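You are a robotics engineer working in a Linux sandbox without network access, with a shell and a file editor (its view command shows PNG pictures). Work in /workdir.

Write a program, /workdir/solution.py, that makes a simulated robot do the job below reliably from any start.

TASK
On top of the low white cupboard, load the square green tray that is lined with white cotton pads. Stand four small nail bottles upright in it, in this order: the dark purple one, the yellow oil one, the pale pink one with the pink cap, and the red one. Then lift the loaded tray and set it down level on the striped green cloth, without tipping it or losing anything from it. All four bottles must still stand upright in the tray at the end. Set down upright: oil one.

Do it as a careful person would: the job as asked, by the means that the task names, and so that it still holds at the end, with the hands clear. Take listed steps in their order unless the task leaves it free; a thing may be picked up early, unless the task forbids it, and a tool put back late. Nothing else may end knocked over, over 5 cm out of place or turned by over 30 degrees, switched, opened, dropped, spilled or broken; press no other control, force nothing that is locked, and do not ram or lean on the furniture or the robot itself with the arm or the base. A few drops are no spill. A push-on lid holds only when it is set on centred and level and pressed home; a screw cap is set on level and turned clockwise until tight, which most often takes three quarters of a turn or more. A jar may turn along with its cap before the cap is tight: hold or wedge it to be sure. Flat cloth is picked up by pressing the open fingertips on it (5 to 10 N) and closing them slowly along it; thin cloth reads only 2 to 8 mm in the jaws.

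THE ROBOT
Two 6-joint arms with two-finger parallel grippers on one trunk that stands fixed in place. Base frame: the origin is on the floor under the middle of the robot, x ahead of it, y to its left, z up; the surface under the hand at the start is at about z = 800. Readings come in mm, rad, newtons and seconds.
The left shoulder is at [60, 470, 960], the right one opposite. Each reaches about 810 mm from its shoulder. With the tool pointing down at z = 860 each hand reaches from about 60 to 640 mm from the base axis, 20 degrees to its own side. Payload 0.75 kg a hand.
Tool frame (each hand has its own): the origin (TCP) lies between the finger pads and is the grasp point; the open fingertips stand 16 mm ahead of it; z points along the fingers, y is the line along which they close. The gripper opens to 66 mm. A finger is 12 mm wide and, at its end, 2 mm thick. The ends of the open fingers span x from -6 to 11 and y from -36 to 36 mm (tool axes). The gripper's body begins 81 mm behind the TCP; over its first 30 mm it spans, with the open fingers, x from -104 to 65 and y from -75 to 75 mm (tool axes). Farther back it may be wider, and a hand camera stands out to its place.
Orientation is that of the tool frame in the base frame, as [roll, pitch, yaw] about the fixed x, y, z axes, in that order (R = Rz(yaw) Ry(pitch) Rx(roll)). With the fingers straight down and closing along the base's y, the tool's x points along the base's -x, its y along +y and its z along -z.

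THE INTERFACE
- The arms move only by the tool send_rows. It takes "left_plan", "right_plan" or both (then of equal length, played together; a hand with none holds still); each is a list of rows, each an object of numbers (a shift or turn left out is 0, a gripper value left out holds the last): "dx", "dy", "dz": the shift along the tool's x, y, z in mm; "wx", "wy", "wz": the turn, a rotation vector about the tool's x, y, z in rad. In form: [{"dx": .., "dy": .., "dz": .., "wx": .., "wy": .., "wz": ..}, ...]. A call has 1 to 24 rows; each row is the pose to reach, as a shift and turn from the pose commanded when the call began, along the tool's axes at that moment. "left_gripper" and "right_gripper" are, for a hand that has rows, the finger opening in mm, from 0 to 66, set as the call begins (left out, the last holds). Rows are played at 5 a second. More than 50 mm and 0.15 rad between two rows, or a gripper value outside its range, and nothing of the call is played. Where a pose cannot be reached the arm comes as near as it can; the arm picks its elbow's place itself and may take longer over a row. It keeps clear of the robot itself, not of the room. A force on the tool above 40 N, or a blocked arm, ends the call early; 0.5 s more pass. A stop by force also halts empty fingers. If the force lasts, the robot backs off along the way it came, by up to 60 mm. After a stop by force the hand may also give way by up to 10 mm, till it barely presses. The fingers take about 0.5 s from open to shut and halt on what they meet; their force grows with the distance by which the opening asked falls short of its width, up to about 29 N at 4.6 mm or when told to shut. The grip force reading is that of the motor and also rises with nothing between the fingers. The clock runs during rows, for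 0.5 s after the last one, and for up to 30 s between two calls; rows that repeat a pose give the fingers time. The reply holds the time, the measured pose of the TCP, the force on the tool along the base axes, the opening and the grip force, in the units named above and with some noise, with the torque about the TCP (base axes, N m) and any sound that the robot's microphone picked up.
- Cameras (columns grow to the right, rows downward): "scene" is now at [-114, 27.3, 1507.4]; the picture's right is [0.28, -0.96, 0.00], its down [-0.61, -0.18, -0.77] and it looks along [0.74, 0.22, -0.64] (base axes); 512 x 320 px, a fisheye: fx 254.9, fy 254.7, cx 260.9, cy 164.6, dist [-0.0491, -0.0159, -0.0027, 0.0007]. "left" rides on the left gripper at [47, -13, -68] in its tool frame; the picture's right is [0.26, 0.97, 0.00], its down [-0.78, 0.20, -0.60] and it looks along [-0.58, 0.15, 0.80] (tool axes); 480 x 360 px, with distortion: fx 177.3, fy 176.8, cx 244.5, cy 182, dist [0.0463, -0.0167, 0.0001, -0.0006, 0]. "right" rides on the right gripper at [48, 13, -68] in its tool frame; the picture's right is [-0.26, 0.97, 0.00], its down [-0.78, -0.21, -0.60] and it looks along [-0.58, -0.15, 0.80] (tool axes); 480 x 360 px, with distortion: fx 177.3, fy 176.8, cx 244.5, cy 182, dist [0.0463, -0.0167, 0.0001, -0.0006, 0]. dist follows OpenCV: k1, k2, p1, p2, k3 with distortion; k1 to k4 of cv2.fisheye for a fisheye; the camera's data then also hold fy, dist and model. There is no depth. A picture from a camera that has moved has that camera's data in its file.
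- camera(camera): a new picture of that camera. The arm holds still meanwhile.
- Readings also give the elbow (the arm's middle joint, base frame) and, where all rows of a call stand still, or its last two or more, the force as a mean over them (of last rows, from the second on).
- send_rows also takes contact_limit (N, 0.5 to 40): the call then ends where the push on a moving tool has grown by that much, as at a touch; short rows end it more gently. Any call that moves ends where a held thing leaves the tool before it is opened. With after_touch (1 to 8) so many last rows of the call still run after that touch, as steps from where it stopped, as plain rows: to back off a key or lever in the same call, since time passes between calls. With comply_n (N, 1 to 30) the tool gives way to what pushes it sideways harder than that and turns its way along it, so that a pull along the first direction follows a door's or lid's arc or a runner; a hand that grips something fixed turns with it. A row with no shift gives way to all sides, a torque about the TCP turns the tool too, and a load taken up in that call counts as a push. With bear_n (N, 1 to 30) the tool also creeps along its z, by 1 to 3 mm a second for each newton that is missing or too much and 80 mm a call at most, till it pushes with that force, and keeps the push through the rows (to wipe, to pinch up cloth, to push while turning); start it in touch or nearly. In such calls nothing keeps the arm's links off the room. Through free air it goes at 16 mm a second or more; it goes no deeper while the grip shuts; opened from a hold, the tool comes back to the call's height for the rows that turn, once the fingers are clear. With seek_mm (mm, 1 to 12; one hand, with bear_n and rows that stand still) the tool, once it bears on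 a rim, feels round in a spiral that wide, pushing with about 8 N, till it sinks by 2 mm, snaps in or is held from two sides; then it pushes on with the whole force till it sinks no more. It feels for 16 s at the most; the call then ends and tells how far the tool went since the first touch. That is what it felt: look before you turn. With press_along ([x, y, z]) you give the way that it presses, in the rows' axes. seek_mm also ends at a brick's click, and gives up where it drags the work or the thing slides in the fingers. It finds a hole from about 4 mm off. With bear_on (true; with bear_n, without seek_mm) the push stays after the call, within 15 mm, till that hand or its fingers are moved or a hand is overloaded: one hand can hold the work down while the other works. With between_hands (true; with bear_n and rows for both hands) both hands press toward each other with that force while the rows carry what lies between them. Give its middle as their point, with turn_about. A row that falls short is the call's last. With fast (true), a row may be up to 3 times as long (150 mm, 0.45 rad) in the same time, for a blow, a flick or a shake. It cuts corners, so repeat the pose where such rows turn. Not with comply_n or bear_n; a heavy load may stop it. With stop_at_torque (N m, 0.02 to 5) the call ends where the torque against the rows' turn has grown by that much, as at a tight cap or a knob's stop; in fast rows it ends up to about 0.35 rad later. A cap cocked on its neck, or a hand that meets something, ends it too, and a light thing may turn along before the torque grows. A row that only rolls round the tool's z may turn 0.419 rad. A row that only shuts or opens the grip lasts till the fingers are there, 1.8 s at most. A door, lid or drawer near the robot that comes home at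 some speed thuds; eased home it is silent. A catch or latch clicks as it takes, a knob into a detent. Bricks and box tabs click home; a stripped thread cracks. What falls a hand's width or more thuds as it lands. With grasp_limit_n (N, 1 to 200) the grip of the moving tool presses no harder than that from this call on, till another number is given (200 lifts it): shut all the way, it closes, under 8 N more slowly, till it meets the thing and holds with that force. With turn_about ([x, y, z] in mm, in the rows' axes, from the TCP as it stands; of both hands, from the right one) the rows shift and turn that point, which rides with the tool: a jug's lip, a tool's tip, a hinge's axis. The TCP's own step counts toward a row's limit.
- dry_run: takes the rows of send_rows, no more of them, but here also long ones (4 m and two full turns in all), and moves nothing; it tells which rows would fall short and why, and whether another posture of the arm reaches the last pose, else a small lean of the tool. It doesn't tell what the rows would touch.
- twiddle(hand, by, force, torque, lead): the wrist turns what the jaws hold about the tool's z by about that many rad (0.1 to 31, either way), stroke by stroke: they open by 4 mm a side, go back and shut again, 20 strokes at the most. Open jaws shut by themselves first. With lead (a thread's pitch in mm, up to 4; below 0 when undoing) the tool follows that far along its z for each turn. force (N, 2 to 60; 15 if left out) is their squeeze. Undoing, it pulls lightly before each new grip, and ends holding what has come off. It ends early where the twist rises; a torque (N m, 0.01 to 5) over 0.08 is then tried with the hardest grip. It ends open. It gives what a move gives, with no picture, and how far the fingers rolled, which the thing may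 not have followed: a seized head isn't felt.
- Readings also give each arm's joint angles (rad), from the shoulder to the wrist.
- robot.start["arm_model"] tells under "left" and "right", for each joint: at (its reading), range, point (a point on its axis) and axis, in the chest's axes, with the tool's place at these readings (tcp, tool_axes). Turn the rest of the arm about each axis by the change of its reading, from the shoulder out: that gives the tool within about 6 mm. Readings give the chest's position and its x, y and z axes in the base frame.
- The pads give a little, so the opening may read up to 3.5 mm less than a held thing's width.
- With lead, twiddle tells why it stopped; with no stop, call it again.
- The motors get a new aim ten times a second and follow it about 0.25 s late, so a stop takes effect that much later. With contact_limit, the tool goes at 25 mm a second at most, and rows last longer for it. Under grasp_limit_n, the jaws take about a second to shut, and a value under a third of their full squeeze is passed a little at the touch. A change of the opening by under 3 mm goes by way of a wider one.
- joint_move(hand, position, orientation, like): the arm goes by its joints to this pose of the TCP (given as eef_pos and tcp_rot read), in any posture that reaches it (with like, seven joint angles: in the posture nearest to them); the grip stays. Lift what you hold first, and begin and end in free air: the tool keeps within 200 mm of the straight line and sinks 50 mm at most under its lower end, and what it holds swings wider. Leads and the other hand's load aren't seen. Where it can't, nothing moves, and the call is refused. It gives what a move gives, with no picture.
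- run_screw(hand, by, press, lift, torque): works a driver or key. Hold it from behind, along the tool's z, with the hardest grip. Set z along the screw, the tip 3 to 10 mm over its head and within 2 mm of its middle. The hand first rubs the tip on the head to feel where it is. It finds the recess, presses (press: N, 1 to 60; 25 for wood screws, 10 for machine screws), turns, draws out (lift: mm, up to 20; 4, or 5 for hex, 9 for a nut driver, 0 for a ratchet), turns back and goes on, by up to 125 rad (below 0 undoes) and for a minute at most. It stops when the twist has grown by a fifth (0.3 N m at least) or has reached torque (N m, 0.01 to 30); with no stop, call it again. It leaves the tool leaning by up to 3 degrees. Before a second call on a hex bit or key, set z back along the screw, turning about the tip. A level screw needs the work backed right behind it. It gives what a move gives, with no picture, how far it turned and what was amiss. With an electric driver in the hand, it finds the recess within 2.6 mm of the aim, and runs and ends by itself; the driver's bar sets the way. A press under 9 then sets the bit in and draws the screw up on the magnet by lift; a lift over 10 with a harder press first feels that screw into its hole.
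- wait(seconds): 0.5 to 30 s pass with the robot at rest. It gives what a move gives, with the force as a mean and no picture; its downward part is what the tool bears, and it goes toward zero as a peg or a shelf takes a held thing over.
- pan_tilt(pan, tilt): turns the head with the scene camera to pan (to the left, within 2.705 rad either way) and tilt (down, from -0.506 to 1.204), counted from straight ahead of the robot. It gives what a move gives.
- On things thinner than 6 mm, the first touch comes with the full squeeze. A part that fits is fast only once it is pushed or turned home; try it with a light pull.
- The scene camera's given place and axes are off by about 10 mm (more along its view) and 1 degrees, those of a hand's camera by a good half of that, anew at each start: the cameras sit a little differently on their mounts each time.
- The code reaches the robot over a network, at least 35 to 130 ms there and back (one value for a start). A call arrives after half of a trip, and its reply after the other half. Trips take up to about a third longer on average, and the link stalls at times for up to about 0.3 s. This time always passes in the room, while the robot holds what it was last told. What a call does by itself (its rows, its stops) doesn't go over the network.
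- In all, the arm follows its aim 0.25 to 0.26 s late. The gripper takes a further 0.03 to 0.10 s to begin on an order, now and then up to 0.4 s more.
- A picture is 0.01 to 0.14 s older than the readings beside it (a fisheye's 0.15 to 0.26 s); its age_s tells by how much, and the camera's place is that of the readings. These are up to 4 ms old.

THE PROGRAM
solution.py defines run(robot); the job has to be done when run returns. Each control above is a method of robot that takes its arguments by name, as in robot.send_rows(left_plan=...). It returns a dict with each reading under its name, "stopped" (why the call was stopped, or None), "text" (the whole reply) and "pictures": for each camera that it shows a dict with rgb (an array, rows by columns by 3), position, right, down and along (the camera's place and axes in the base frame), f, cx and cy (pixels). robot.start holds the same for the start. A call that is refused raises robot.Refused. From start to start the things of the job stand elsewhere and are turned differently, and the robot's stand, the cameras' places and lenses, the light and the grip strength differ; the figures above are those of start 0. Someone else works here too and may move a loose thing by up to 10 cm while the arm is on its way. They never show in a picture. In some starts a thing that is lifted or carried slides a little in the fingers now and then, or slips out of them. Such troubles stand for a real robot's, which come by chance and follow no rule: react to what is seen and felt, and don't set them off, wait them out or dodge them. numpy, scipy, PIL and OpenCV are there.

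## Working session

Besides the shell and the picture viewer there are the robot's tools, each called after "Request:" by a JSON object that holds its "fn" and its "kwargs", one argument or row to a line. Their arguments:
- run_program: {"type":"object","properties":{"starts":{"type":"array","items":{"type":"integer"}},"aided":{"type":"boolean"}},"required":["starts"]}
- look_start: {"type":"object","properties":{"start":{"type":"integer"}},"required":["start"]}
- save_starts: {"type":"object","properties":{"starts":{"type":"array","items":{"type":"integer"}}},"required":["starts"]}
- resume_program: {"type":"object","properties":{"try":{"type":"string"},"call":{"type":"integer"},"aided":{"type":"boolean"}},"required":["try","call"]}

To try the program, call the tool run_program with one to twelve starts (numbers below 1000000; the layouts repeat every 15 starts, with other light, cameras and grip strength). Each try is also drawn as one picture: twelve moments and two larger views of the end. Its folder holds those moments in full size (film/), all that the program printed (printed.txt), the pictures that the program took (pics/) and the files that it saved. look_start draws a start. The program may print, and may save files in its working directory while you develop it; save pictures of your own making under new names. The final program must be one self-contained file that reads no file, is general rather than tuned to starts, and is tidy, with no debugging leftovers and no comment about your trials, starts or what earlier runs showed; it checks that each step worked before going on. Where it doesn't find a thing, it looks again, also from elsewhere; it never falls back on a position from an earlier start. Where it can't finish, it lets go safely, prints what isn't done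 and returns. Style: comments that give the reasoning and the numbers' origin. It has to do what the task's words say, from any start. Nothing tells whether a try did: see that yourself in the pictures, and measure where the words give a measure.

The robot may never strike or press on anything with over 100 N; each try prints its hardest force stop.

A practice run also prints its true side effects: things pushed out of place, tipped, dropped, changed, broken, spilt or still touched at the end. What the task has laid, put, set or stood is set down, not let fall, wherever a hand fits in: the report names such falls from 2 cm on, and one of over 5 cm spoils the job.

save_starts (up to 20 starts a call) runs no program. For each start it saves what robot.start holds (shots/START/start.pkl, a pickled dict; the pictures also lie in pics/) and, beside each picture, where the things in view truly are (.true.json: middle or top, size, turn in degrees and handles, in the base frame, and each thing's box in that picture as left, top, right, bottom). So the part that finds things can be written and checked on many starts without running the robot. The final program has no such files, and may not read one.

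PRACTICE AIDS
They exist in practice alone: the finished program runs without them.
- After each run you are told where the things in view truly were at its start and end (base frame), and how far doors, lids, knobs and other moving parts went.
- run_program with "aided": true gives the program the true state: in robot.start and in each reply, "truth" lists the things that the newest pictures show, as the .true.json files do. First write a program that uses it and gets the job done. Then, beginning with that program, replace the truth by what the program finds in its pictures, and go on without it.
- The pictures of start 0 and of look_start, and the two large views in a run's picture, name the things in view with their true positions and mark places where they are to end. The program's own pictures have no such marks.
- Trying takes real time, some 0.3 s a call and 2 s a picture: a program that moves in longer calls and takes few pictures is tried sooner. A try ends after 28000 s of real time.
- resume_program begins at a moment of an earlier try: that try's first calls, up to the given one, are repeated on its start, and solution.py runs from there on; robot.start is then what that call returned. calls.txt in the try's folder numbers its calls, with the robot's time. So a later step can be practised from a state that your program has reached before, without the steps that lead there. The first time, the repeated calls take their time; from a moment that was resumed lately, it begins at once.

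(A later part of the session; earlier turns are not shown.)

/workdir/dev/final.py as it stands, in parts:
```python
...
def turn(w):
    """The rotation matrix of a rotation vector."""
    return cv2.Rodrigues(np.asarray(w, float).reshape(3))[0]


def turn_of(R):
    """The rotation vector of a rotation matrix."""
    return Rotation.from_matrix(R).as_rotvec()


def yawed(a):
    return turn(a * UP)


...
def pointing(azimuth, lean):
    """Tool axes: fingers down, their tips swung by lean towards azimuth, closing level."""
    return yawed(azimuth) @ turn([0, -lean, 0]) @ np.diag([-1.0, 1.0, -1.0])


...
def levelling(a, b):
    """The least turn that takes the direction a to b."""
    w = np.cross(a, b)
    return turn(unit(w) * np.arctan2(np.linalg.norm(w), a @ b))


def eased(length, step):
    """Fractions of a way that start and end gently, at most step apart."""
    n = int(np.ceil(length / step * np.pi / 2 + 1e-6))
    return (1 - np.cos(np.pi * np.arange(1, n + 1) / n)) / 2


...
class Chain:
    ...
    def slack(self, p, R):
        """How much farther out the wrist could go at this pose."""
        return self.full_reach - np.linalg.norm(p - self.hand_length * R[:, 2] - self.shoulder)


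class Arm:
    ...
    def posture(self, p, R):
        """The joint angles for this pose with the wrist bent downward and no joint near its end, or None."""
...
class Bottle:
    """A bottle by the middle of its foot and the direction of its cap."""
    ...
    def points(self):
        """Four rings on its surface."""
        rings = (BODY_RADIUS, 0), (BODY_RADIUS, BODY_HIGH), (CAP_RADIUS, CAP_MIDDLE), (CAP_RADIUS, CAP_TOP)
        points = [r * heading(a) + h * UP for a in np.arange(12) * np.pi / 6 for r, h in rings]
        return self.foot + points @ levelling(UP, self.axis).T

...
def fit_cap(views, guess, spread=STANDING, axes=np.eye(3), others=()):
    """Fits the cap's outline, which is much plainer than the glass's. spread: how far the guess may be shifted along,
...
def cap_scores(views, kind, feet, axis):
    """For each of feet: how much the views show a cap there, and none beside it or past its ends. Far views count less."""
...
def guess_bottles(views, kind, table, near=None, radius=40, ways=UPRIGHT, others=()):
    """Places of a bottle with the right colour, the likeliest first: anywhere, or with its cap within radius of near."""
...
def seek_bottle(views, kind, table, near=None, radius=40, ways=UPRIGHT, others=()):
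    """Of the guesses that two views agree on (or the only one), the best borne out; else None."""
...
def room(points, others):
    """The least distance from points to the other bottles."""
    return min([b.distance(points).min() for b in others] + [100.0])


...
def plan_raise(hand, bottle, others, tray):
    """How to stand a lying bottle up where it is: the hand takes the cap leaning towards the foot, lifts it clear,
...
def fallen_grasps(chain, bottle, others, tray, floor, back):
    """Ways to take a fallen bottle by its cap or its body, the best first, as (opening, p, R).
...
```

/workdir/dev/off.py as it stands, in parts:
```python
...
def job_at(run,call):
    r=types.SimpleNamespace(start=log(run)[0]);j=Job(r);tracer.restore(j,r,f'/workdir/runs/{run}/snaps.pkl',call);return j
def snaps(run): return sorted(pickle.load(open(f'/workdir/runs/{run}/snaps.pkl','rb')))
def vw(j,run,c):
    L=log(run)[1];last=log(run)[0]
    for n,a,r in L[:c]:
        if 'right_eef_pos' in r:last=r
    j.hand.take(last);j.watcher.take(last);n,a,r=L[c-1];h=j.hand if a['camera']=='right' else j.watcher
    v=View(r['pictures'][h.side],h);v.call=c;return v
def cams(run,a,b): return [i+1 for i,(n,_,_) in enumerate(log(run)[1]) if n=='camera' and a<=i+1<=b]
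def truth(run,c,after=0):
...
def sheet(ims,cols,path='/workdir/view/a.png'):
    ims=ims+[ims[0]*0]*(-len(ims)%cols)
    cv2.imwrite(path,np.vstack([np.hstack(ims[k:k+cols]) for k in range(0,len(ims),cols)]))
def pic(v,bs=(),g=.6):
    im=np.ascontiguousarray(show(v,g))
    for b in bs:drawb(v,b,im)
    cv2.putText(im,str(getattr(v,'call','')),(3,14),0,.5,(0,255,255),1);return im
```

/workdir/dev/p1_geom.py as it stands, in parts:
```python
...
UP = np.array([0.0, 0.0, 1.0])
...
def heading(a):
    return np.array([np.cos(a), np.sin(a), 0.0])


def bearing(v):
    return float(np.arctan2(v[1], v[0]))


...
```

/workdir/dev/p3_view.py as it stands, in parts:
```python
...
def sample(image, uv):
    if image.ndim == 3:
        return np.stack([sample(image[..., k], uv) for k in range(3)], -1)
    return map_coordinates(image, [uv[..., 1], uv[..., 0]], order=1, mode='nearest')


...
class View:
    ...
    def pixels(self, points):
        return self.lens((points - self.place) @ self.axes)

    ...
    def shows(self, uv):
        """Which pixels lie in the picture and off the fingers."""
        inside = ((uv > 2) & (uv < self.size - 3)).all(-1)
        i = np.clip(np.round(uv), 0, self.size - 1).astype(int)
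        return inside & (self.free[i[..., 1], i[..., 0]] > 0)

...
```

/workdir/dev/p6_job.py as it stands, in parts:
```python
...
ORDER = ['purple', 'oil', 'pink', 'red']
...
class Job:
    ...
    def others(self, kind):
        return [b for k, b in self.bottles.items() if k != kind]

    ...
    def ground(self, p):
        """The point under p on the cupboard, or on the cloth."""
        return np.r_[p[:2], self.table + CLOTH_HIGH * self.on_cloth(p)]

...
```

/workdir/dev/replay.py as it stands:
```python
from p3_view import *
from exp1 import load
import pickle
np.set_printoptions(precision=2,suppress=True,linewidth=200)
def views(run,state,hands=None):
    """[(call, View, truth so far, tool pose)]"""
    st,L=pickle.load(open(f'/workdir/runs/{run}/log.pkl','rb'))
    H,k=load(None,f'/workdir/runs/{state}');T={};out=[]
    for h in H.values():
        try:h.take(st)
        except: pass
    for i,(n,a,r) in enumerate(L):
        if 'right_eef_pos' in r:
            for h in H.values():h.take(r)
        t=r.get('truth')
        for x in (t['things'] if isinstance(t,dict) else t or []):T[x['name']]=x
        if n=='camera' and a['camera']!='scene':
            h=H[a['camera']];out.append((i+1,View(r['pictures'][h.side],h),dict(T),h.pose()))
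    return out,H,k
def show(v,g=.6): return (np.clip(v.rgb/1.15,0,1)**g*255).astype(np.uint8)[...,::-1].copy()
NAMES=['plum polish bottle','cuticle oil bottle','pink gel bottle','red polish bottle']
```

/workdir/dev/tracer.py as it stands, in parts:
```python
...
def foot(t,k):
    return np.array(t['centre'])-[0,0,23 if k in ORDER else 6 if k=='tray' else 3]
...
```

View /workdir/view/a.png

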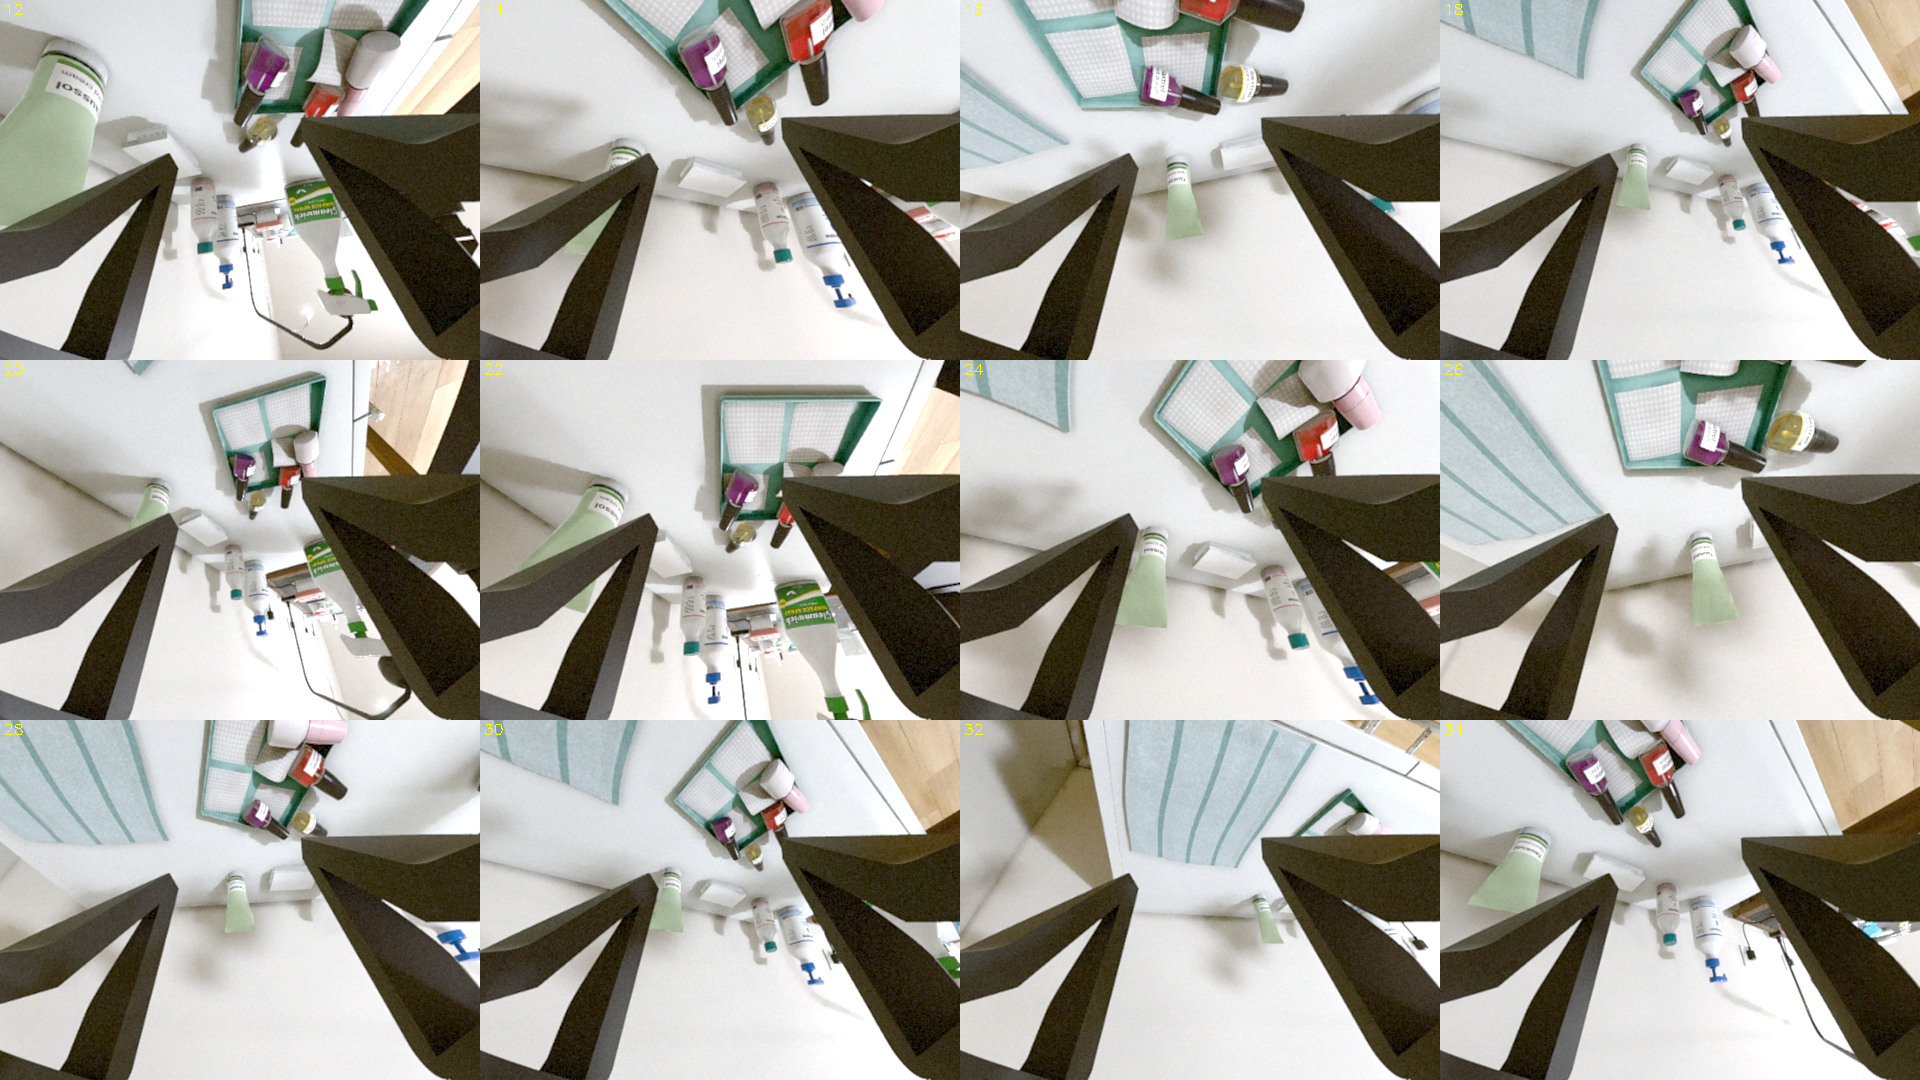

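```bash
cd /workdir/dev; cat > an41.py <<'X'
from off import *
import time
run='034_start10010';j=job_at(run,2);T=truth(run,57)
for k,b in T.items():print(k,b.foot,b.axis,b.at(55))
for cs in[(12,14,16),(22,24,26)]:
    V=[vw(j,run,c) for c in cs];print([v.place for v in V])
    for k in ORDER:
        cap=T[k].at(55)+[-6,0,0]
        for others in(j.others(k),()):
            t=time.time();b=seek_bottle(V,k,j.table,cap,24,UPRIGHT+FLAT+PROPPED,others)
            print(cs,k,len(others),b and (b.foot-T[k].foot-(j.table-800)*UP,b.axis,round(b.support)),round(time.time()-t,1))
V=[vw(j,run,c) for c in (4,6,8,10)]
for k in ORDER:
    t=time.time();g=list(islice(guess_bottles(V,k,j.table,j.bottles[k].foot,210,FLAT[::2],()),5));print(k,[x.at(55)[:2]-T[k].at(55)[:2] for x in g],time.time()-t)
X
python3 an41.py
```

```text
purple [469.26 -34.11 815.73] [0.55 0.83 0.06] [499.72  11.58 818.77]
oil [481.46  34.77 826.13] [ 0.5   0.84 -0.22] [509.05  80.75 813.87]
pink [389.73 -15.93 815.73] [0.06 1.   0.06] [392.77  38.9  818.77]
red [417.91  17.23 815.11] [0.4  0.9  0.17] [439.64  66.89 824.42]
[array([ 491.61, -121.63,  955.17]), array([416.04, -59.73, 968.57]), array([364.58,  20.26, 956.61])]
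(12, 14, 16) purple 3 None 1.9
(12, 14, 16) purple 0 (array([-7.01,  1.63, -0.14]), array([0.57, 0.82, 0.06]), 48) 2.6
(12, 14, 16) oil 3 (array([-6.71,  2.17,  0.49]), array([ 0.51,  0.82, -0.26]), 43) 1.4
(12, 14, 16) oil 0 (array([-6.71,  2.17,  0.49]), array([ 0.51,  0.82, -0.26]), 43) 1.4
(12, 14, 16) pink 3 None 0.8
(12, 14, 16) pink 0 None 3.4
(12, 14, 16) red 3 (array([-7.81,  1.81, -0.69]), array([0.43, 0.89, 0.15]), 35) 2.4
(12, 14, 16) red 0 (array([-8.1 ,  1.7 , -0.75]), array([0.43, 0.89, 0.16]), 43) 2.8
[array([ 473.31, -140.24,  978.77]), array([419.4, -93.8, 983.7]), array([395.75, -31.74, 977.89])]
(22, 24, 26) purple 3 None 1.4
(22, 24, 26) purple 0 (array([-6.55,  2.52, -0.68]), array([0.57, 0.82, 0.06]), 29) 2.7
(22, 24, 26) oil 3 (array([-5.87,  3.29,  1.15]), array([ 0.5 ,  0.82, -0.28]), 31) 1.1
(22, 24, 26) oil 0 (array([-5.87,  3.29,  1.15]), array([ 0.5 ,  0.82, -0.28]), 31) 0.8
(22, 24, 26) pink 3 None 1.5
(22, 24, 26) pink 0 None 1.9
(22, 24, 26) red 3 None 1.8
(22, 24, 26) red 0 None 1.7
purple [array([-2.89,  1.16]), array([-17.89,  10.16])] 0.925006628036499
oil [array([-15.4 , -74.32]), array([-72.4 , -56.32]), array([-237.4 ,  -47.32]), array([-6.4 , -2.32]), array([-21.4 , -71.32])] 0.8610687255859375
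pink [array([ 6.79, -5.51]), array([ 6.79, -5.51]), array([ 0.79, -2.51]), array([ 0.79, -2.51]), array([ 87.79, -56.51])] 0.8677787780761719
red [array([-2.93, 12.91]), array([ -5.93, -56.09]), array([ 3.07, -8.09]), array([ -8.93, -53.09]), array([ 15.07, -35.09])] 0.9154660701751709
```

```bash
cd /workdir/dev; cat > an42.py <<'X'
from off import *
run='034_start10010';j=job_at(run,239);cs=cams(run,166,239);print(cs)
for b in j.bottles.values():print(b.kind,b.foot,b.axis,b.support)
sheet([pic(vw(j,run,c),j.bottles.values()) for c in cs[-16:]],4)
X
python3 an42.py
```

```text
[166, 168, 170, 172, 174, 176, 178, 180, 182, 184, 186, 188, 190, 192, 194, 197, 199, 201, 204, 206, 208, 210, 212, 214, 216, 219, 221, 223, 225, 227, 229, 231, 233, 235, 237, 239]
purple [489.15  -0.89 785.34] [-0.14 -0.    0.99] 23.070819476084843
oil [474.35  36.61 823.84] [ 0.51  0.82 -0.26] 46.99726594869588
pink [458.57 115.73 819.1 ] [-0.45 -0.89  0.02] 36.64257490919661
red [433.35  52.17 778.65] [-0.09  0.14  0.99] 43.941254565040424
```

View /workdir/view/a.png

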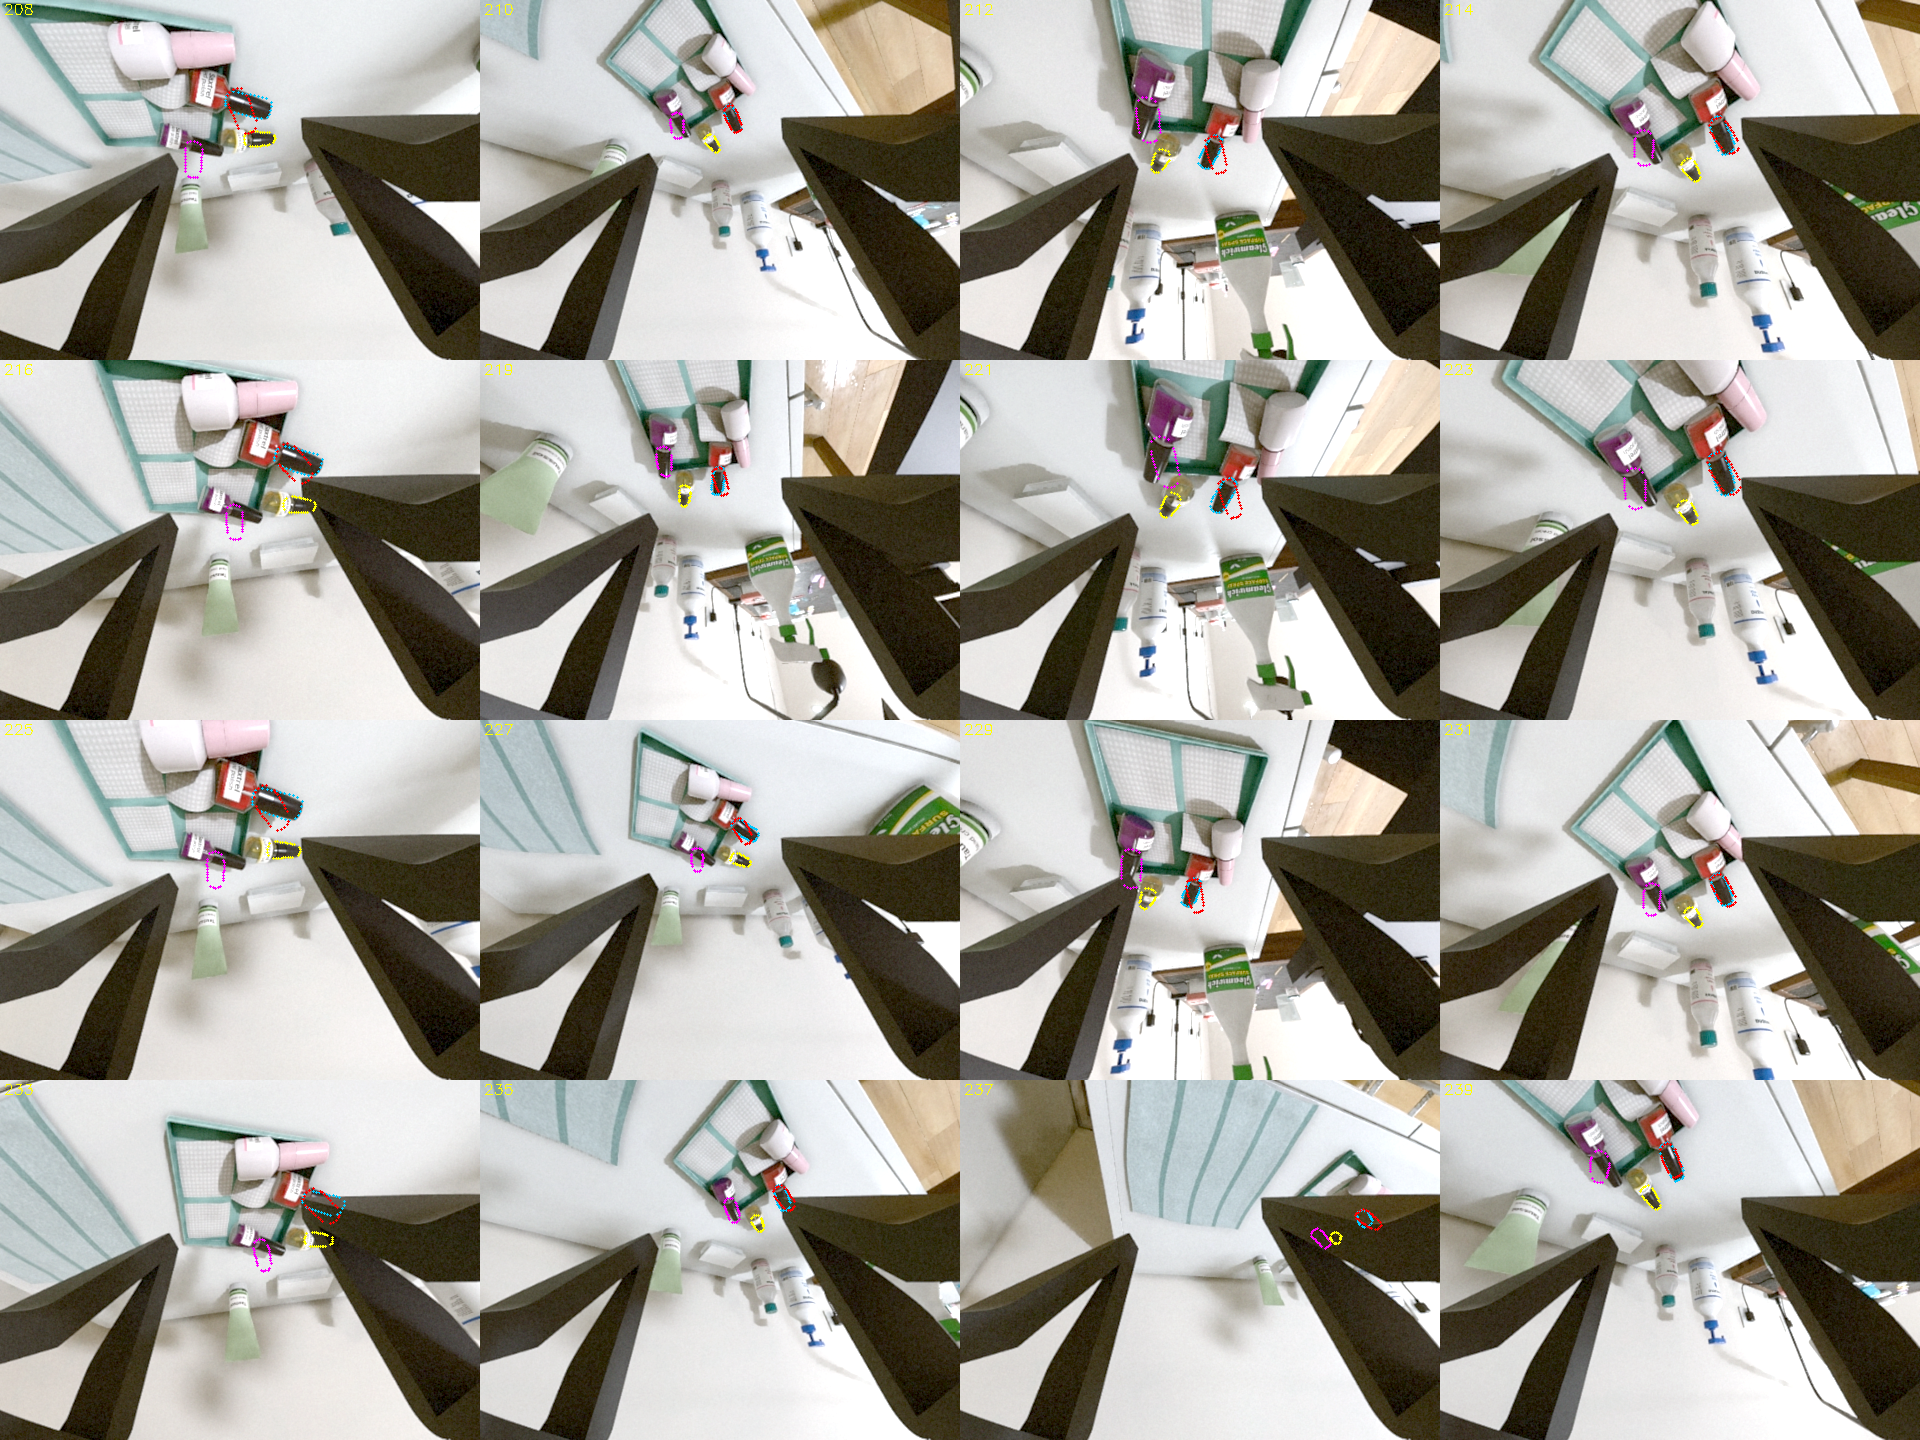

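```bash
cd /workdir/dev; cat reg_seek.py; cat > an43.py <<'X'
from off import *
def sc(V,b): return float(cap_scores(V,b.kind,b.foot[None,None],b.axis).max())
run='034_start10010';j=job_at(run,239);good=job_at(run,275).bottles
for a,b in[(166,194),(197,208),(210,239),(249,275)]:
    V=[vw(j,run,c) for c in cams(run,a,b)];print(a,b,len(V))
    for k in ORDER:
        f=j.bottles[k];g=good[k]
        print('  ',k,'then %.2f'%sc(V,f),len(fit_cap(V,f,(1,1,1,.01,.01,.01))[1]),'low %.0f'%(f.points()[:,2].min()-j.table),' true %.2f'%sc(V,g),len(fit_cap(V,g,(1,1,1,.01,.01,.01))[1]),'low %.0f'%(g.points()[:,2].min()-j.table),np.array([sc([v],g)*1.5 for v in V]))
X
python3 an43.py
```

```text
"""standing search on the start views, on single hover views and with the bottle's kind absent"""
from replay import *
from p6_job import *
import sys,glob,re
for d in sorted(sum([glob.glob(f'/workdir/runs/{a}*') for a in sys.argv[1:]],[])):
    run=d.split('/')[-1];m=re.findall(r'(\d+) \S+ get_ready miss',open(d+'/trace.txt').read())
    if not m:continue
    V,H,k=views(run,run+'/state.pkl');c0=int(m[-1]);A=[x for x in V if c0-29<=x[0]<=c0];T=A[-1][2];z=k['table'];out=[]
    for vs in([x[1] for x in A],[x[1] for x in A[:3]]):
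      for kind,nm in zip(ORDER,NAMES):
        b=seek_bottle(vs,kind,z);out.append('%.0f'%apart(b.foot,T[nm]['centre']) if b else '-')
      out.append('|')
    vs=[x for x in V if x[1].hand.side=='right'][-3:];T=V[-1][2]
    for kind,nm in zip(ORDER,NAMES):
        b=seek_bottle([x[1] for x in vs],kind,z);out.append('%.0f'%apart(b.foot,T[nm]['centre']) if b else '-')
    print(run,*out)
166 194 15
   purple then 0.08 1 low -14  true 0.40 14 low 2 [0.25 0.42 0.23 0.   0.35 0.35 0.68 0.33 0.26 0.38 0.57 0.34 0.   0.72 0.28]
   oil then 0.30 13 low -2  true 0.32 13 low -2 [0.44 0.25 0.05 0.   0.49 0.34 0.3  0.16 0.34 0.21 0.3  0.14 0.52 0.17 0.69]
   pink then 0.19 6 low 7  true 0.23 10 low 1 [0.31 0.27 0.09 0.08 0.   0.   0.   0.18 0.1  0.26 0.57 0.21 0.   0.   0.  ]
   red then 0.18 2 low -21  true 0.61 12 low 0 [0.45 0.   0.52 0.   0.   0.58 0.59 0.   0.64 0.59 0.67 0.6  0.6  0.73 0.82]
197 208 6
   purple then 0.00 0 low -14  true 0.40 6 low 2 [0.26 0.36 0.59 0.28 0.44 0.66]
   oil then 0.31 6 low -2  true 0.31 6 low -2 [0.37 0.23 0.32 0.45 0.24 0.39]
   pink then 0.18 5 low 7  true 0.34 6 low 1 [0.1  0.44 0.55 0.15 0.39 0.56]
   red then 0.21 2 low -21  true 0.58 6 low 0 [0.64 0.65 0.55 0.63 0.68 0.64]
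210 239 15
   purple then 0.04 0 low -14  true 0.36 13 low 2 [0.35 0.27 0.38 0.51 0.28 0.23 0.41 0.51 0.41 0.   0.35 0.36 0.27 0.   0.51]
   oil then 0.22 11 low -2  true 0.24 11 low -2 [0.18 0.4  0.19 0.   0.1  0.46 0.19 0.31 0.26 0.11 0.23 0.   0.13 0.   0.22]
   pink then 0.18 13 low 7  true 0.33 12 low 1 [0.28 0.05 0.26 0.56 0.24 0.   0.28 0.58 0.41 0.16 0.   0.51 0.23 0.   0.5 ]
   red then 0.28 4 low -21  true 0.59 12 low 0 [0.54 0.64 0.58 0.63 0.58 0.64 0.63 0.7  0.48 0.61 0.58 0.   0.   0.   0.69]
249 275 13
   purple then 0.10 0 low -14  true 0.40 9 low 2 [0.13 0.46 0.15 0.   0.37 0.38 0.65 0.29 0.   0.56 0.36 0.55 0.53]
   oil then 0.28 11 low -2  true 0.30 11 low -2 [0.45 0.22 0.05 0.   0.47 0.16 0.3  0.   0.21 0.3  0.33 0.21 0.64]
   pink then 0.18 6 low 7  true 0.31 9 low 1 [0.33 0.25 0.07 0.07 0.   0.   0.   0.3  0.49 0.51 0.17 0.   0.55]
   red then 0.21 2 low -21  true 0.57 10 low 0 [0.43 0.   0.57 0.   0.   0.62 0.65 0.62 0.57 0.55 0.63 0.74 0.48]
```

```bash
cd /workdir/dev; cat > an44.py <<'X'
from off import *
def dark(v,b):
    uv=v.pixels(b.at(np.linspace(42,68,5)));ok=v.shows(uv)
    return np.median(sample(v.black,uv[ok])) if ok.sum()>2 else np.nan
run='034_start10010';j=job_at(run,275)
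V=[vw(j,run,c) for c in cams(run,210,275)]
for k in ORDER:print(k,np.array([dark(v,j.bottles[k]) for v in V]))
for run in['033_start10010','033_start9009','028_start22','028_start23']:
    S=snaps(run);j=job_at(run,S[0]);V=[vw(j,run,c) for c in cams(run,12,S[0]+60)]
    print(run)
    for k in('pink','red'):print(k,np.array([dark(v,j.bottles[k]) for v in V]))
X
python3 an44.py
```

```text
purple [0.82 0.85 0.82 0.76 0.84 0.84 0.84 0.79 0.83 0.83 0.8  0.81 0.78  nan 0.84 0.81 0.89 0.79 0.83  nan 0.83 0.84 0.8  0.83  nan 0.77 0.85 0.83 0.87]
oil [0.77 0.53 0.71 0.53 0.79 0.73 0.69 0.26 0.68 0.11 0.47  nan 0.25  nan 0.78 0.79 0.88 0.57 0.15  nan 0.81 0.7  0.75 0.6  0.69 0.5  0.7  0.72 0.41]
pink [0.   0.   0.   0.   0.   0.01 0.   0.   0.   0.   0.   0.   0.    nan 0.    nan 0.   0.   0.   0.   0.21  nan  nan 0.   0.   0.   0.   0.   0.  ]
red [0.85 0.84 0.85 0.87 0.85 0.86 0.85 0.86 0.83 0.84 0.83  nan  nan  nan 0.87 0.91 0.85 0.84 0.83  nan  nan 0.85 0.89 0.84 0.82 0.74 0.85 0.86 0.23]
033_start10010
pink [0.16 0.16  nan 0.09  nan 0.15 0.12 0.01 0.02 0.14  nan 0.   0.01 0.    nan  nan  nan 0.    nan 0.    nan 0.19  nan  nan 0.19 0.    nan 0.   0.19 0.05 0.33 0.34 0.31 0.16 0.  ]
red [ nan  nan 0.92 0.93  nan 0.95  nan 0.9  0.94  nan  nan  nan 0.9  0.76  nan  nan  nan 0.83  nan 0.85  nan  nan  nan  nan  nan 0.83  nan 0.84 0.94  nan  nan  nan  nan  nan 0.85]
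033_start9009
pink [0.04 0.03  nan 0.09  nan 0.14 0.15  nan 0.   0.04 0.06  nan 0.   0.    nan  nan 0.14 0.    nan 0.   0.   0.19  nan 0.24 0.   0.   0.   0.   0.   0.06 0.04 0.   0.  ]
red [0.91 0.91 0.9  0.91  nan  nan  nan 0.89 0.9  0.92 0.92 0.85 0.89 0.84  nan  nan  nan 0.87  nan 0.86  nan  nan  nan  nan 0.87  nan 0.87  nan  nan  nan  nan  nan 0.87]
028_start22
pink [0.   0.    nan 0.11  nan 0.12 0.12  nan 0.   0.    nan 0.   0.09 0.   0.19  nan  nan 0.    nan 0.    nan 0.19 0.3  0.28 0.   0.14 0.   0.11 0.   0.24 0.21 0.   0.    nan 0.   0.16]
red [0.91 0.9  0.88 0.91 0.89  nan  nan 0.89 0.91 0.9  0.92  nan 0.87 0.81  nan  nan  nan 0.85 0.92 0.84 0.92  nan  nan  nan 0.83  nan 0.83 0.94  nan  nan  nan  nan 0.83 0.91 0.84 0.91]
028_start23
pink [0.   0.    nan 0.    nan 0.03 0.02 0.   0.   0.01  nan  nan 0.03 0.   0.1   nan  nan  nan  nan  nan 0.   0.   0.   0.   0.15 0.23 0.18 0.   0.41 0.   0.   0.   0.35 0.4  0.   0.  ]
red [0.89  nan 0.87 0.9  0.89 0.91 0.9  0.87 0.89 0.9  0.91  nan 0.85 0.87  nan  nan  nan  nan  nan  nan 0.82  nan 0.8   nan  nan  nan  nan 0.8  0.91 0.82 0.92  nan  nan  nan  nan 0.83]
```

```bash
cd /workdir/dev; cat p1_geom.py; cat > an45.py <<'X'
from off import *
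import time
run='034_start10010';j=job_at(run,275);hand=j.hand
for k in ORDER:
    b=j.bottles[k]
    for o in (j.others(k),[]):
        t=time.time();g=fallen_grasps(hand.chain,b,o,j.tray,j.ground(b.foot)[2]+TRAY_FLOOR,j.back)
        ok=[x for x in g if hand.posture(x[1],x[2]) is not None]
        print(k,len(o),len(g),len(ok),round(time.time()-t,1),[(w,round(float(room(p+HAND[w]@R.T,o))),R[:,2]) for w,p,R in ok[:3]])
t=time.time()
for y in range(100,-360,-25):
    print('%5d'%y,' '.join('%d'%sum(bool(plan_raise(hand,Bottle('red',j.ground(np.array([x,y,0.]))+15*UP,heading(bearing(np.array([x,y,0])-hand.chain.shoulder)+s)),j.others('red'),j.tray)) for s in np.radians([90,-90,65,-65,115,-115])) for x in range(330,560,25)))
print(time.time()-t)
X
python3 an45.py
```

```text
"""Stands four nail bottles in the green tray, then carries the tray onto the striped cloth.

The right hand does the work, since it reaches the bottles, the tray and the cloth. The left hand is a second eye.

1. The arms' readings are degrees off, so both hands' cameras and joints are first calibrated on the fingertips and the tray.
2. Each bottle is taken by its cap, with the hand's camera guiding the fingers, is carried low and is stood in the tray.
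3. The tray is pinched by one wall, lifted a little and set down on the cloth.

Each step is checked by sight or by the grip. Where one fails, the hand puts down what it holds, all things are sought anew,
a fallen bottle is stood up, and the job goes on from there.

Lengths are in mm and angles in rad. A pose is a place p and a rotation matrix R, in the base frame unless said otherwise.
"""
from itertools import islice, permutations, product

import cv2
import numpy as np
from scipy.ndimage import gaussian_filter1d, map_coordinates
from scipy.optimize import least_squares
from scipy.spatial.transform import Rotation


# ---------------------------------------------------------------- Geometry

UP = np.array([0.0, 0.0, 1.0])


def unit(v):
    v = np.asarray(v, float)
    return v / (np.linalg.norm(v, axis=-1, keepdims=True) + 1e-12)


def apart(a, b):
    """The distance of two points as seen from above."""
    return float(np.linalg.norm(np.subtract(a[:2], b[:2])))


def turn(w):
    """The rotation matrix of a rotation vector."""
    return cv2.Rodrigues(np.asarray(w, float).reshape(3))[0]


def turn_of(R):
    """The rotation vector of a rotation matrix."""
    return Rotation.from_matrix(R).as_rotvec()


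def yawed(a):
    return turn(a * UP)


def wrap(a, period=2 * np.pi):
    return (a + period / 2) % period - period / 2


def heading(a):
    return np.array([np.cos(a), np.sin(a), 0.0])


def bearing(v):
    return float(np.arctan2(v[1], v[0]))


def pointing(azimuth, lean):
    """Tool axes: fingers down, their tips swung by lean towards azimuth, closing level."""
    return yawed(azimuth) @ turn([0, -lean, 0]) @ np.diag([-1.0, 1.0, -1.0])


def facing(p, target, roll=0.0):
    """Tool axes with which the fingers point from p at target."""
    d = target - p
    return pointing(bearing(d), np.arctan2(np.hypot(d[0], d[1]), -d[2])) @ yawed(roll)


def levelling(a, b):
    """The least turn that takes the direction a to b."""
    w = np.cross(a, b)
    return turn(unit(w) * np.arctan2(np.linalg.norm(w), a @ b))


def eased(length, step):
    """Fractions of a way that start and end gently, at most step apart."""
    n = int(np.ceil(length / step * np.pi / 2 + 1e-6))
    return (1 - np.cos(np.pi * np.arange(1, n + 1) / n)) / 2


def robust_fit(misses, x, spread, scale):
    """Least squares on misses(x), with x held near 0 by spread. Cauchy's loss lets go of misses well over scale."""
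    for _ in range(8):
        r = misses(x)
        J = np.stack([(misses(x + 1e-3 * d) - r) / 1e-3 for d in np.diag(spread)], 1)
        w = 1 / (1 + (r / scale) ** 2)
        step = np.linalg.solve(J.T @ (J * w[:, None]) + np.eye(len(x)), -J.T @ (w * r) - x / spread)
        x = x + step * spread
        if np.abs(J @ step).max() < 0.02:
            break
    return x
purple 3 91 67 0.5 [(46.0, 14, array([ 0.37, -0.  , -0.93])), (46.0, 20, array([ 0.24,  0.08, -0.97])), (46.0, 14, array([ 0.46,  0.17, -0.87]))]
purple 0 195 151 0.7 [(32.0, 100, array([ 0.11,  0.42, -0.9 ])), (32.0, 100, array([ 0.23,  0.55, -0.8 ])), (32.0, 100, array([ 0.34,  0.67, -0.66]))]
oil 3 11 11 0.1 [(32.0, 6, array([ 0.1 ,  0.74, -0.67])), (32.0, 7, array([ 0.21,  0.72, -0.66])), (32.0, 3, array([ 0.38,  0.64, -0.67]))]
oil 0 93 73 0.3 [(32.0, 100, array([ 0.38,  0.64, -0.67])), (32.0, 100, array([ 0.38,  0.64, -0.67])), (32.0, 100, array([ 0.38,  0.64, -0.67]))]
pink 3 153 113 0.8 [(46.0, 10, array([ 0.02,  0.59, -0.81])), (46.0, 10, array([-0.11,  0.59, -0.8 ])), (46.0, 9, array([ 0.01,  0.41, -0.91]))]
pink 0 372 299 1.0 [(32.0, 100, array([ 0.01,  0.41, -0.91])), (32.0, 100, array([ 0.16,  0.2 , -0.97])), (32.0, 100, array([ 0.16,  0.2 , -0.97]))]
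red 3 148 108 0.6 [(32.0, 10, array([ 0.18,  0.37, -0.91])), (32.0, 12, array([ 0.37,  0.48, -0.8 ])), (32.0, 11, array([ 0.43,  0.24, -0.87]))]
red 0 344 251 1.2 [(32.0, 100, array([ 0.18,  0.37, -0.91])), (32.0, 100, array([ 0.25,  0.53, -0.81])), (32.0, 100, array([ 0.25,  0.53, -0.81]))]
  100 0 0 0 0 0 0 0 0 0 0
   75 0 0 0 0 0 0 0 0 0 0
   50 0 0 0 0 0 0 0 0 0 0
   25 0 0 0 0 0 0 0 0 0 0
    0 0 0 0 0 0 0 0 0 0 0
  -25 0 0 0 0 0 0 0 0 0 0
  -50 0 0 0 0 0 0 0 0 0 0
  -75 0 0 0 0 0 0 0 0 0 0
 -100 0 0 0 0 0 0 0 0 0 0
 -125 6 5 3 0 0 0 0 0 0 0
 -150 6 6 5 3 1 1 1 0 0 0
 -175 6 6 6 6 4 2 1 2 0 0
 -200 6 6 6 6 6 4 2 2 0 0
 -225 6 6 6 6 6 4 2 2 2 0
 -250 6 6 6 6 6 6 4 2 2 0
 -275 6 6 6 6 6 6 6 2 2 2
 -300 6 6 6 6 6 6 6 4 2 2
 -325 6 6 6 6 6 6 6 4 2 2
 -350 6 6 6 6 6 6 6 6 2 2
8.735147953033447
```

```bash
cd /workdir/dev; cat > an46.py <<'X'
from off import *
import time
run='034_start10010';j=job_at(run,275);hand=j.hand
def raise2(hand,bottle,psi):
    R = pointing(bearing(bottle.axis), -RAISE_LEAN)
    p = bottle.at(GRIP_HEIGHT) - R @ PAD
    edge, w = bottle.foot - BODY_RADIUS * UP, turn_of(levelling(bottle.axis, UP))
    poses = [(p, R)] + [(edge + ROOM * UP + yawed(t*psi)@turn(t * w) @ (p - edge), yawed(t*psi)@turn(t * w) @ R) for t in np.r_[0, eased(90, 6)]]
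    for p, R in poses[::3] + [poses[-1], (p + 80 * UP, R),(poses[-1][0]+60*UP,poses[-1][1])]:
        if hand.chain.slack(p, R) < SLACK or hand.posture(p, R) is None:return None
    return poses
sh=hand.chain.shoulder;print(np.degrees(hand.chain.range))
for psi in(0,30,60,90):
  print('psi',psi)
  for r in range(400,660,20):
    mid=np.r_[sh[:2],j.table+15]+r*heading(.9)
    print(r,' '.join('%4d'%s if raise2(hand,Bottle('red',mid-37*heading(.9+np.radians(s)),heading(.9+np.radians(s))),-np.sign(s)*np.radians(psi)) else '   .' for s in range(-165,180,15)))
X
python3 an46.py
```

```text
[[-175.  175.]
 [-104.   70.]
 [   2.  178.]
 [-175.  175.]
 [-105.  126.]
 [-175.  175.]]
psi 0
400    .    .    . -120 -105  -90  -75  -60  -45  -30    .    .    .   30   45   60   75   90  105  120    .    .    .
420    .    .    . -120 -105  -90  -75  -60  -45  -30    .    .    .   30   45   60   75   90  105  120    .    .    .
440    .    .    .    . -105  -90  -75  -60  -45    .    .    .    .    .   45   60   75   90  105    .    .    .    .
460    .    .    .    . -105  -90  -75  -60    .    .    .    .    .    .    .   60   75   90  105    .    .    .    .
480    .    .    .    .    .  -90  -75    .    .    .    .    .    .    .    .    .   75   90    .    .    .    .    .
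500    .    .    .    .    .  -90  -75    .    .    .    .    .    .    .    .    .   75   90    .    .    .    .    .
520    .    .    .    .    .  -90    .    .    .    .    .    .    .    .    .    .    .   90    .    .    .    .    .
540    .    .    .    .    .    .    .    .    .    .    .    .    .    .    .    .    .    .    .    .    .    .    .
560    .    .    .    .    .    .    .    .    .    .    .    .    .    .    .    .    .    .    .    .    .    .    .
580    .    .    .    .    .    .    .    .    .    .    .    .    .    .    .    .    .    .    .    .    .    .    .
600    .    .    .    .    .    .    .    .    .    .    .    .    .    .    .    .    .    .    .    .    .    .    .
620    .    .    .    .    .    .    .    .    .    .    .    .    .    .    .    .    .    .    .    .    .    .    .
640    .    .    .    .    .    .    .    .    .    .    .    .    .    .    .    .    .    .    .    .    .    .    .
psi 30
400    . -150 -135 -120 -105  -90  -75  -60    .    .    .    .    .    .    .   60   75   90  105  120  135  150    .
420    . -150 -135 -120 -105  -90  -75  -60    .    .    .    .    .    .    .   60   75   90  105  120  135  150    .
440    .    . -135 -120 -105  -90  -75  -60    .    .    .    .    .    .    .   60   75   90  105  120  135    .    .
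460    .    . -135 -120 -105  -90  -75  -60    .    .    .    .    .    .    .   60   75   90  105  120  135    .    .
480    .    .    . -120 -105  -90  -75    .    .    .    .    .    .    .    .    .   75   90  105  120    .    .    .
500    .    .    . -120 -105  -90  -75    .    .    .    .    .    .    .    .    .   75   90  105  120    .    .    .
520    .    .    .    . -105  -90    .    .    .    .    .    .    .    .    .    .    .   90  105    .    .    .    .
540    .    .    .    . -105  -90    .    .    .    .    .    .    .    .    .    .    .   90  105    .    .    .    .
560    .    .    .    .    .    .    .    .    .    .    .    .    .    .    .    .    .    .    .    .    .    .    .
580    .    .    .    .    .    .    .    .    .    .    .    .    .    .    .    .    .    .    .    .    .    .    .
600    .    .    .    .    .    .    .    .    .    .    .    .    .    .    .    .    .    .    .    .    .    .    .
620    .    .    .    .    .    .    .    .    .    .    .    .    .    .    .    .    .    .    .    .    .    .    .
640    .    .    .    .    .    .    .    .    .    .    .    .    .    .    .    .    .    .    .    .    .    .    .
psi 60
400    . -150 -135 -120 -105  -90    .    .    .    .  -15    .   15    .    .    .    .   90  105  120  135  150    .
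420    . -150 -135 -120 -105  -90    .    .    .    .  -15    .   15    .    .    .    .   90  105  120  135  150    .
440    . -150 -135 -120 -105  -90    .    .    .    .    .    .    .    .    .    .    .   90  105  120  135  150    .
460    . -150 -135 -120 -105  -90    .    .    .    .    .    .    .    .    .    .    .   90  105  120  135  150    .
480    . -150 -135 -120 -105  -90    .    .    .    .    .    .    .    .    .    .    .   90  105  120  135  150    .
500    . -150 -135 -120 -105  -90    .    .    .    .    .    .    .    .    .    .    .   90  105  120  135  150    .
520    .    . -135 -120 -105  -90    .    .    .    .    .    .    .    .    .    .    .   90  105  120  135    .    .
540    .    .    . -120 -105  -90    .    .    .    .    .    .    .    .    .    .    .   90  105  120    .    .    .
560    .    .    .    .    .    .    .    .    .    .    .    .    .    .    .    .    .    .    .    .    .    .    .
580    .    .    .    .    .    .    .    .    .    .    .    .    .    .    .    .    .    .    .    .    .    .    .
600    .    .    .    .    .    .    .    .    .    .    .    .    .    .    .    .    .    .    .    .    .    .    .
620    .    .    .    .    .    .    .    .    .    .    .    .    .    .    .    .    .    .    .    .    .    .    .
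640    .    .    .    .    .    .    .    .    .    .    .    .    .    .    .    .    .    .    .    .    .    .    .
psi 90
400    . -150 -135 -120    .    .    .    .  -45  -30  -15    .   15   30   45    .    .    .    .  120  135  150    .
420    . -150 -135 -120    .    .    .    .  -45  -30  -15    .   15   30   45    .    .    .    .  120  135  150    .
440    . -150 -135 -120    .    .    .    .  -45    .    .    .    .    .   45    .    .    .    .  120  135  150    .
460    . -150 -135 -120    .    .    .    .    .    .    .    .    .    .    .    .    .    .    .  120  135  150    .
480 -165 -150 -135 -120    .    .    .    .    .    .    .    .    .    .    .    .    .    .    .  120  135  150  165
500 -165 -150 -135 -120    .    .    .    .    .    .    .    .    .    .    .    .    .    .    .  120  135  150  165
520 -165 -150 -135 -120    .    .    .    .    .    .    .    .    .    .    .    .    .    .    .  120  135  150  165
540    .    . -135 -120    .    .    .    .    .    .    .    .    .    .    .    .    .    .    .  120  135    .    .
560    .    .    .    .    .    .    .    .    .    .    .    .    .    .    .    .    .    .    .    .    .    .    .
580    .    .    .    .    .    .    .    .    .    .    .    .    .    .    .    .    .    .    .    .    .    .    .
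600    .    .    .    .    .    .    .    .    .    .    .    .    .    .    .    .    .    .    .    .    .    .    .
620    .    .    .    .    .    .    .    .    .    .    .    .    .    .    .    .    .    .    .    .    .    .    .
640    .    .    .    .    .    .    .    .    .    .    .    .    .    .    .    .    .    .    .    .    .    .    .
```

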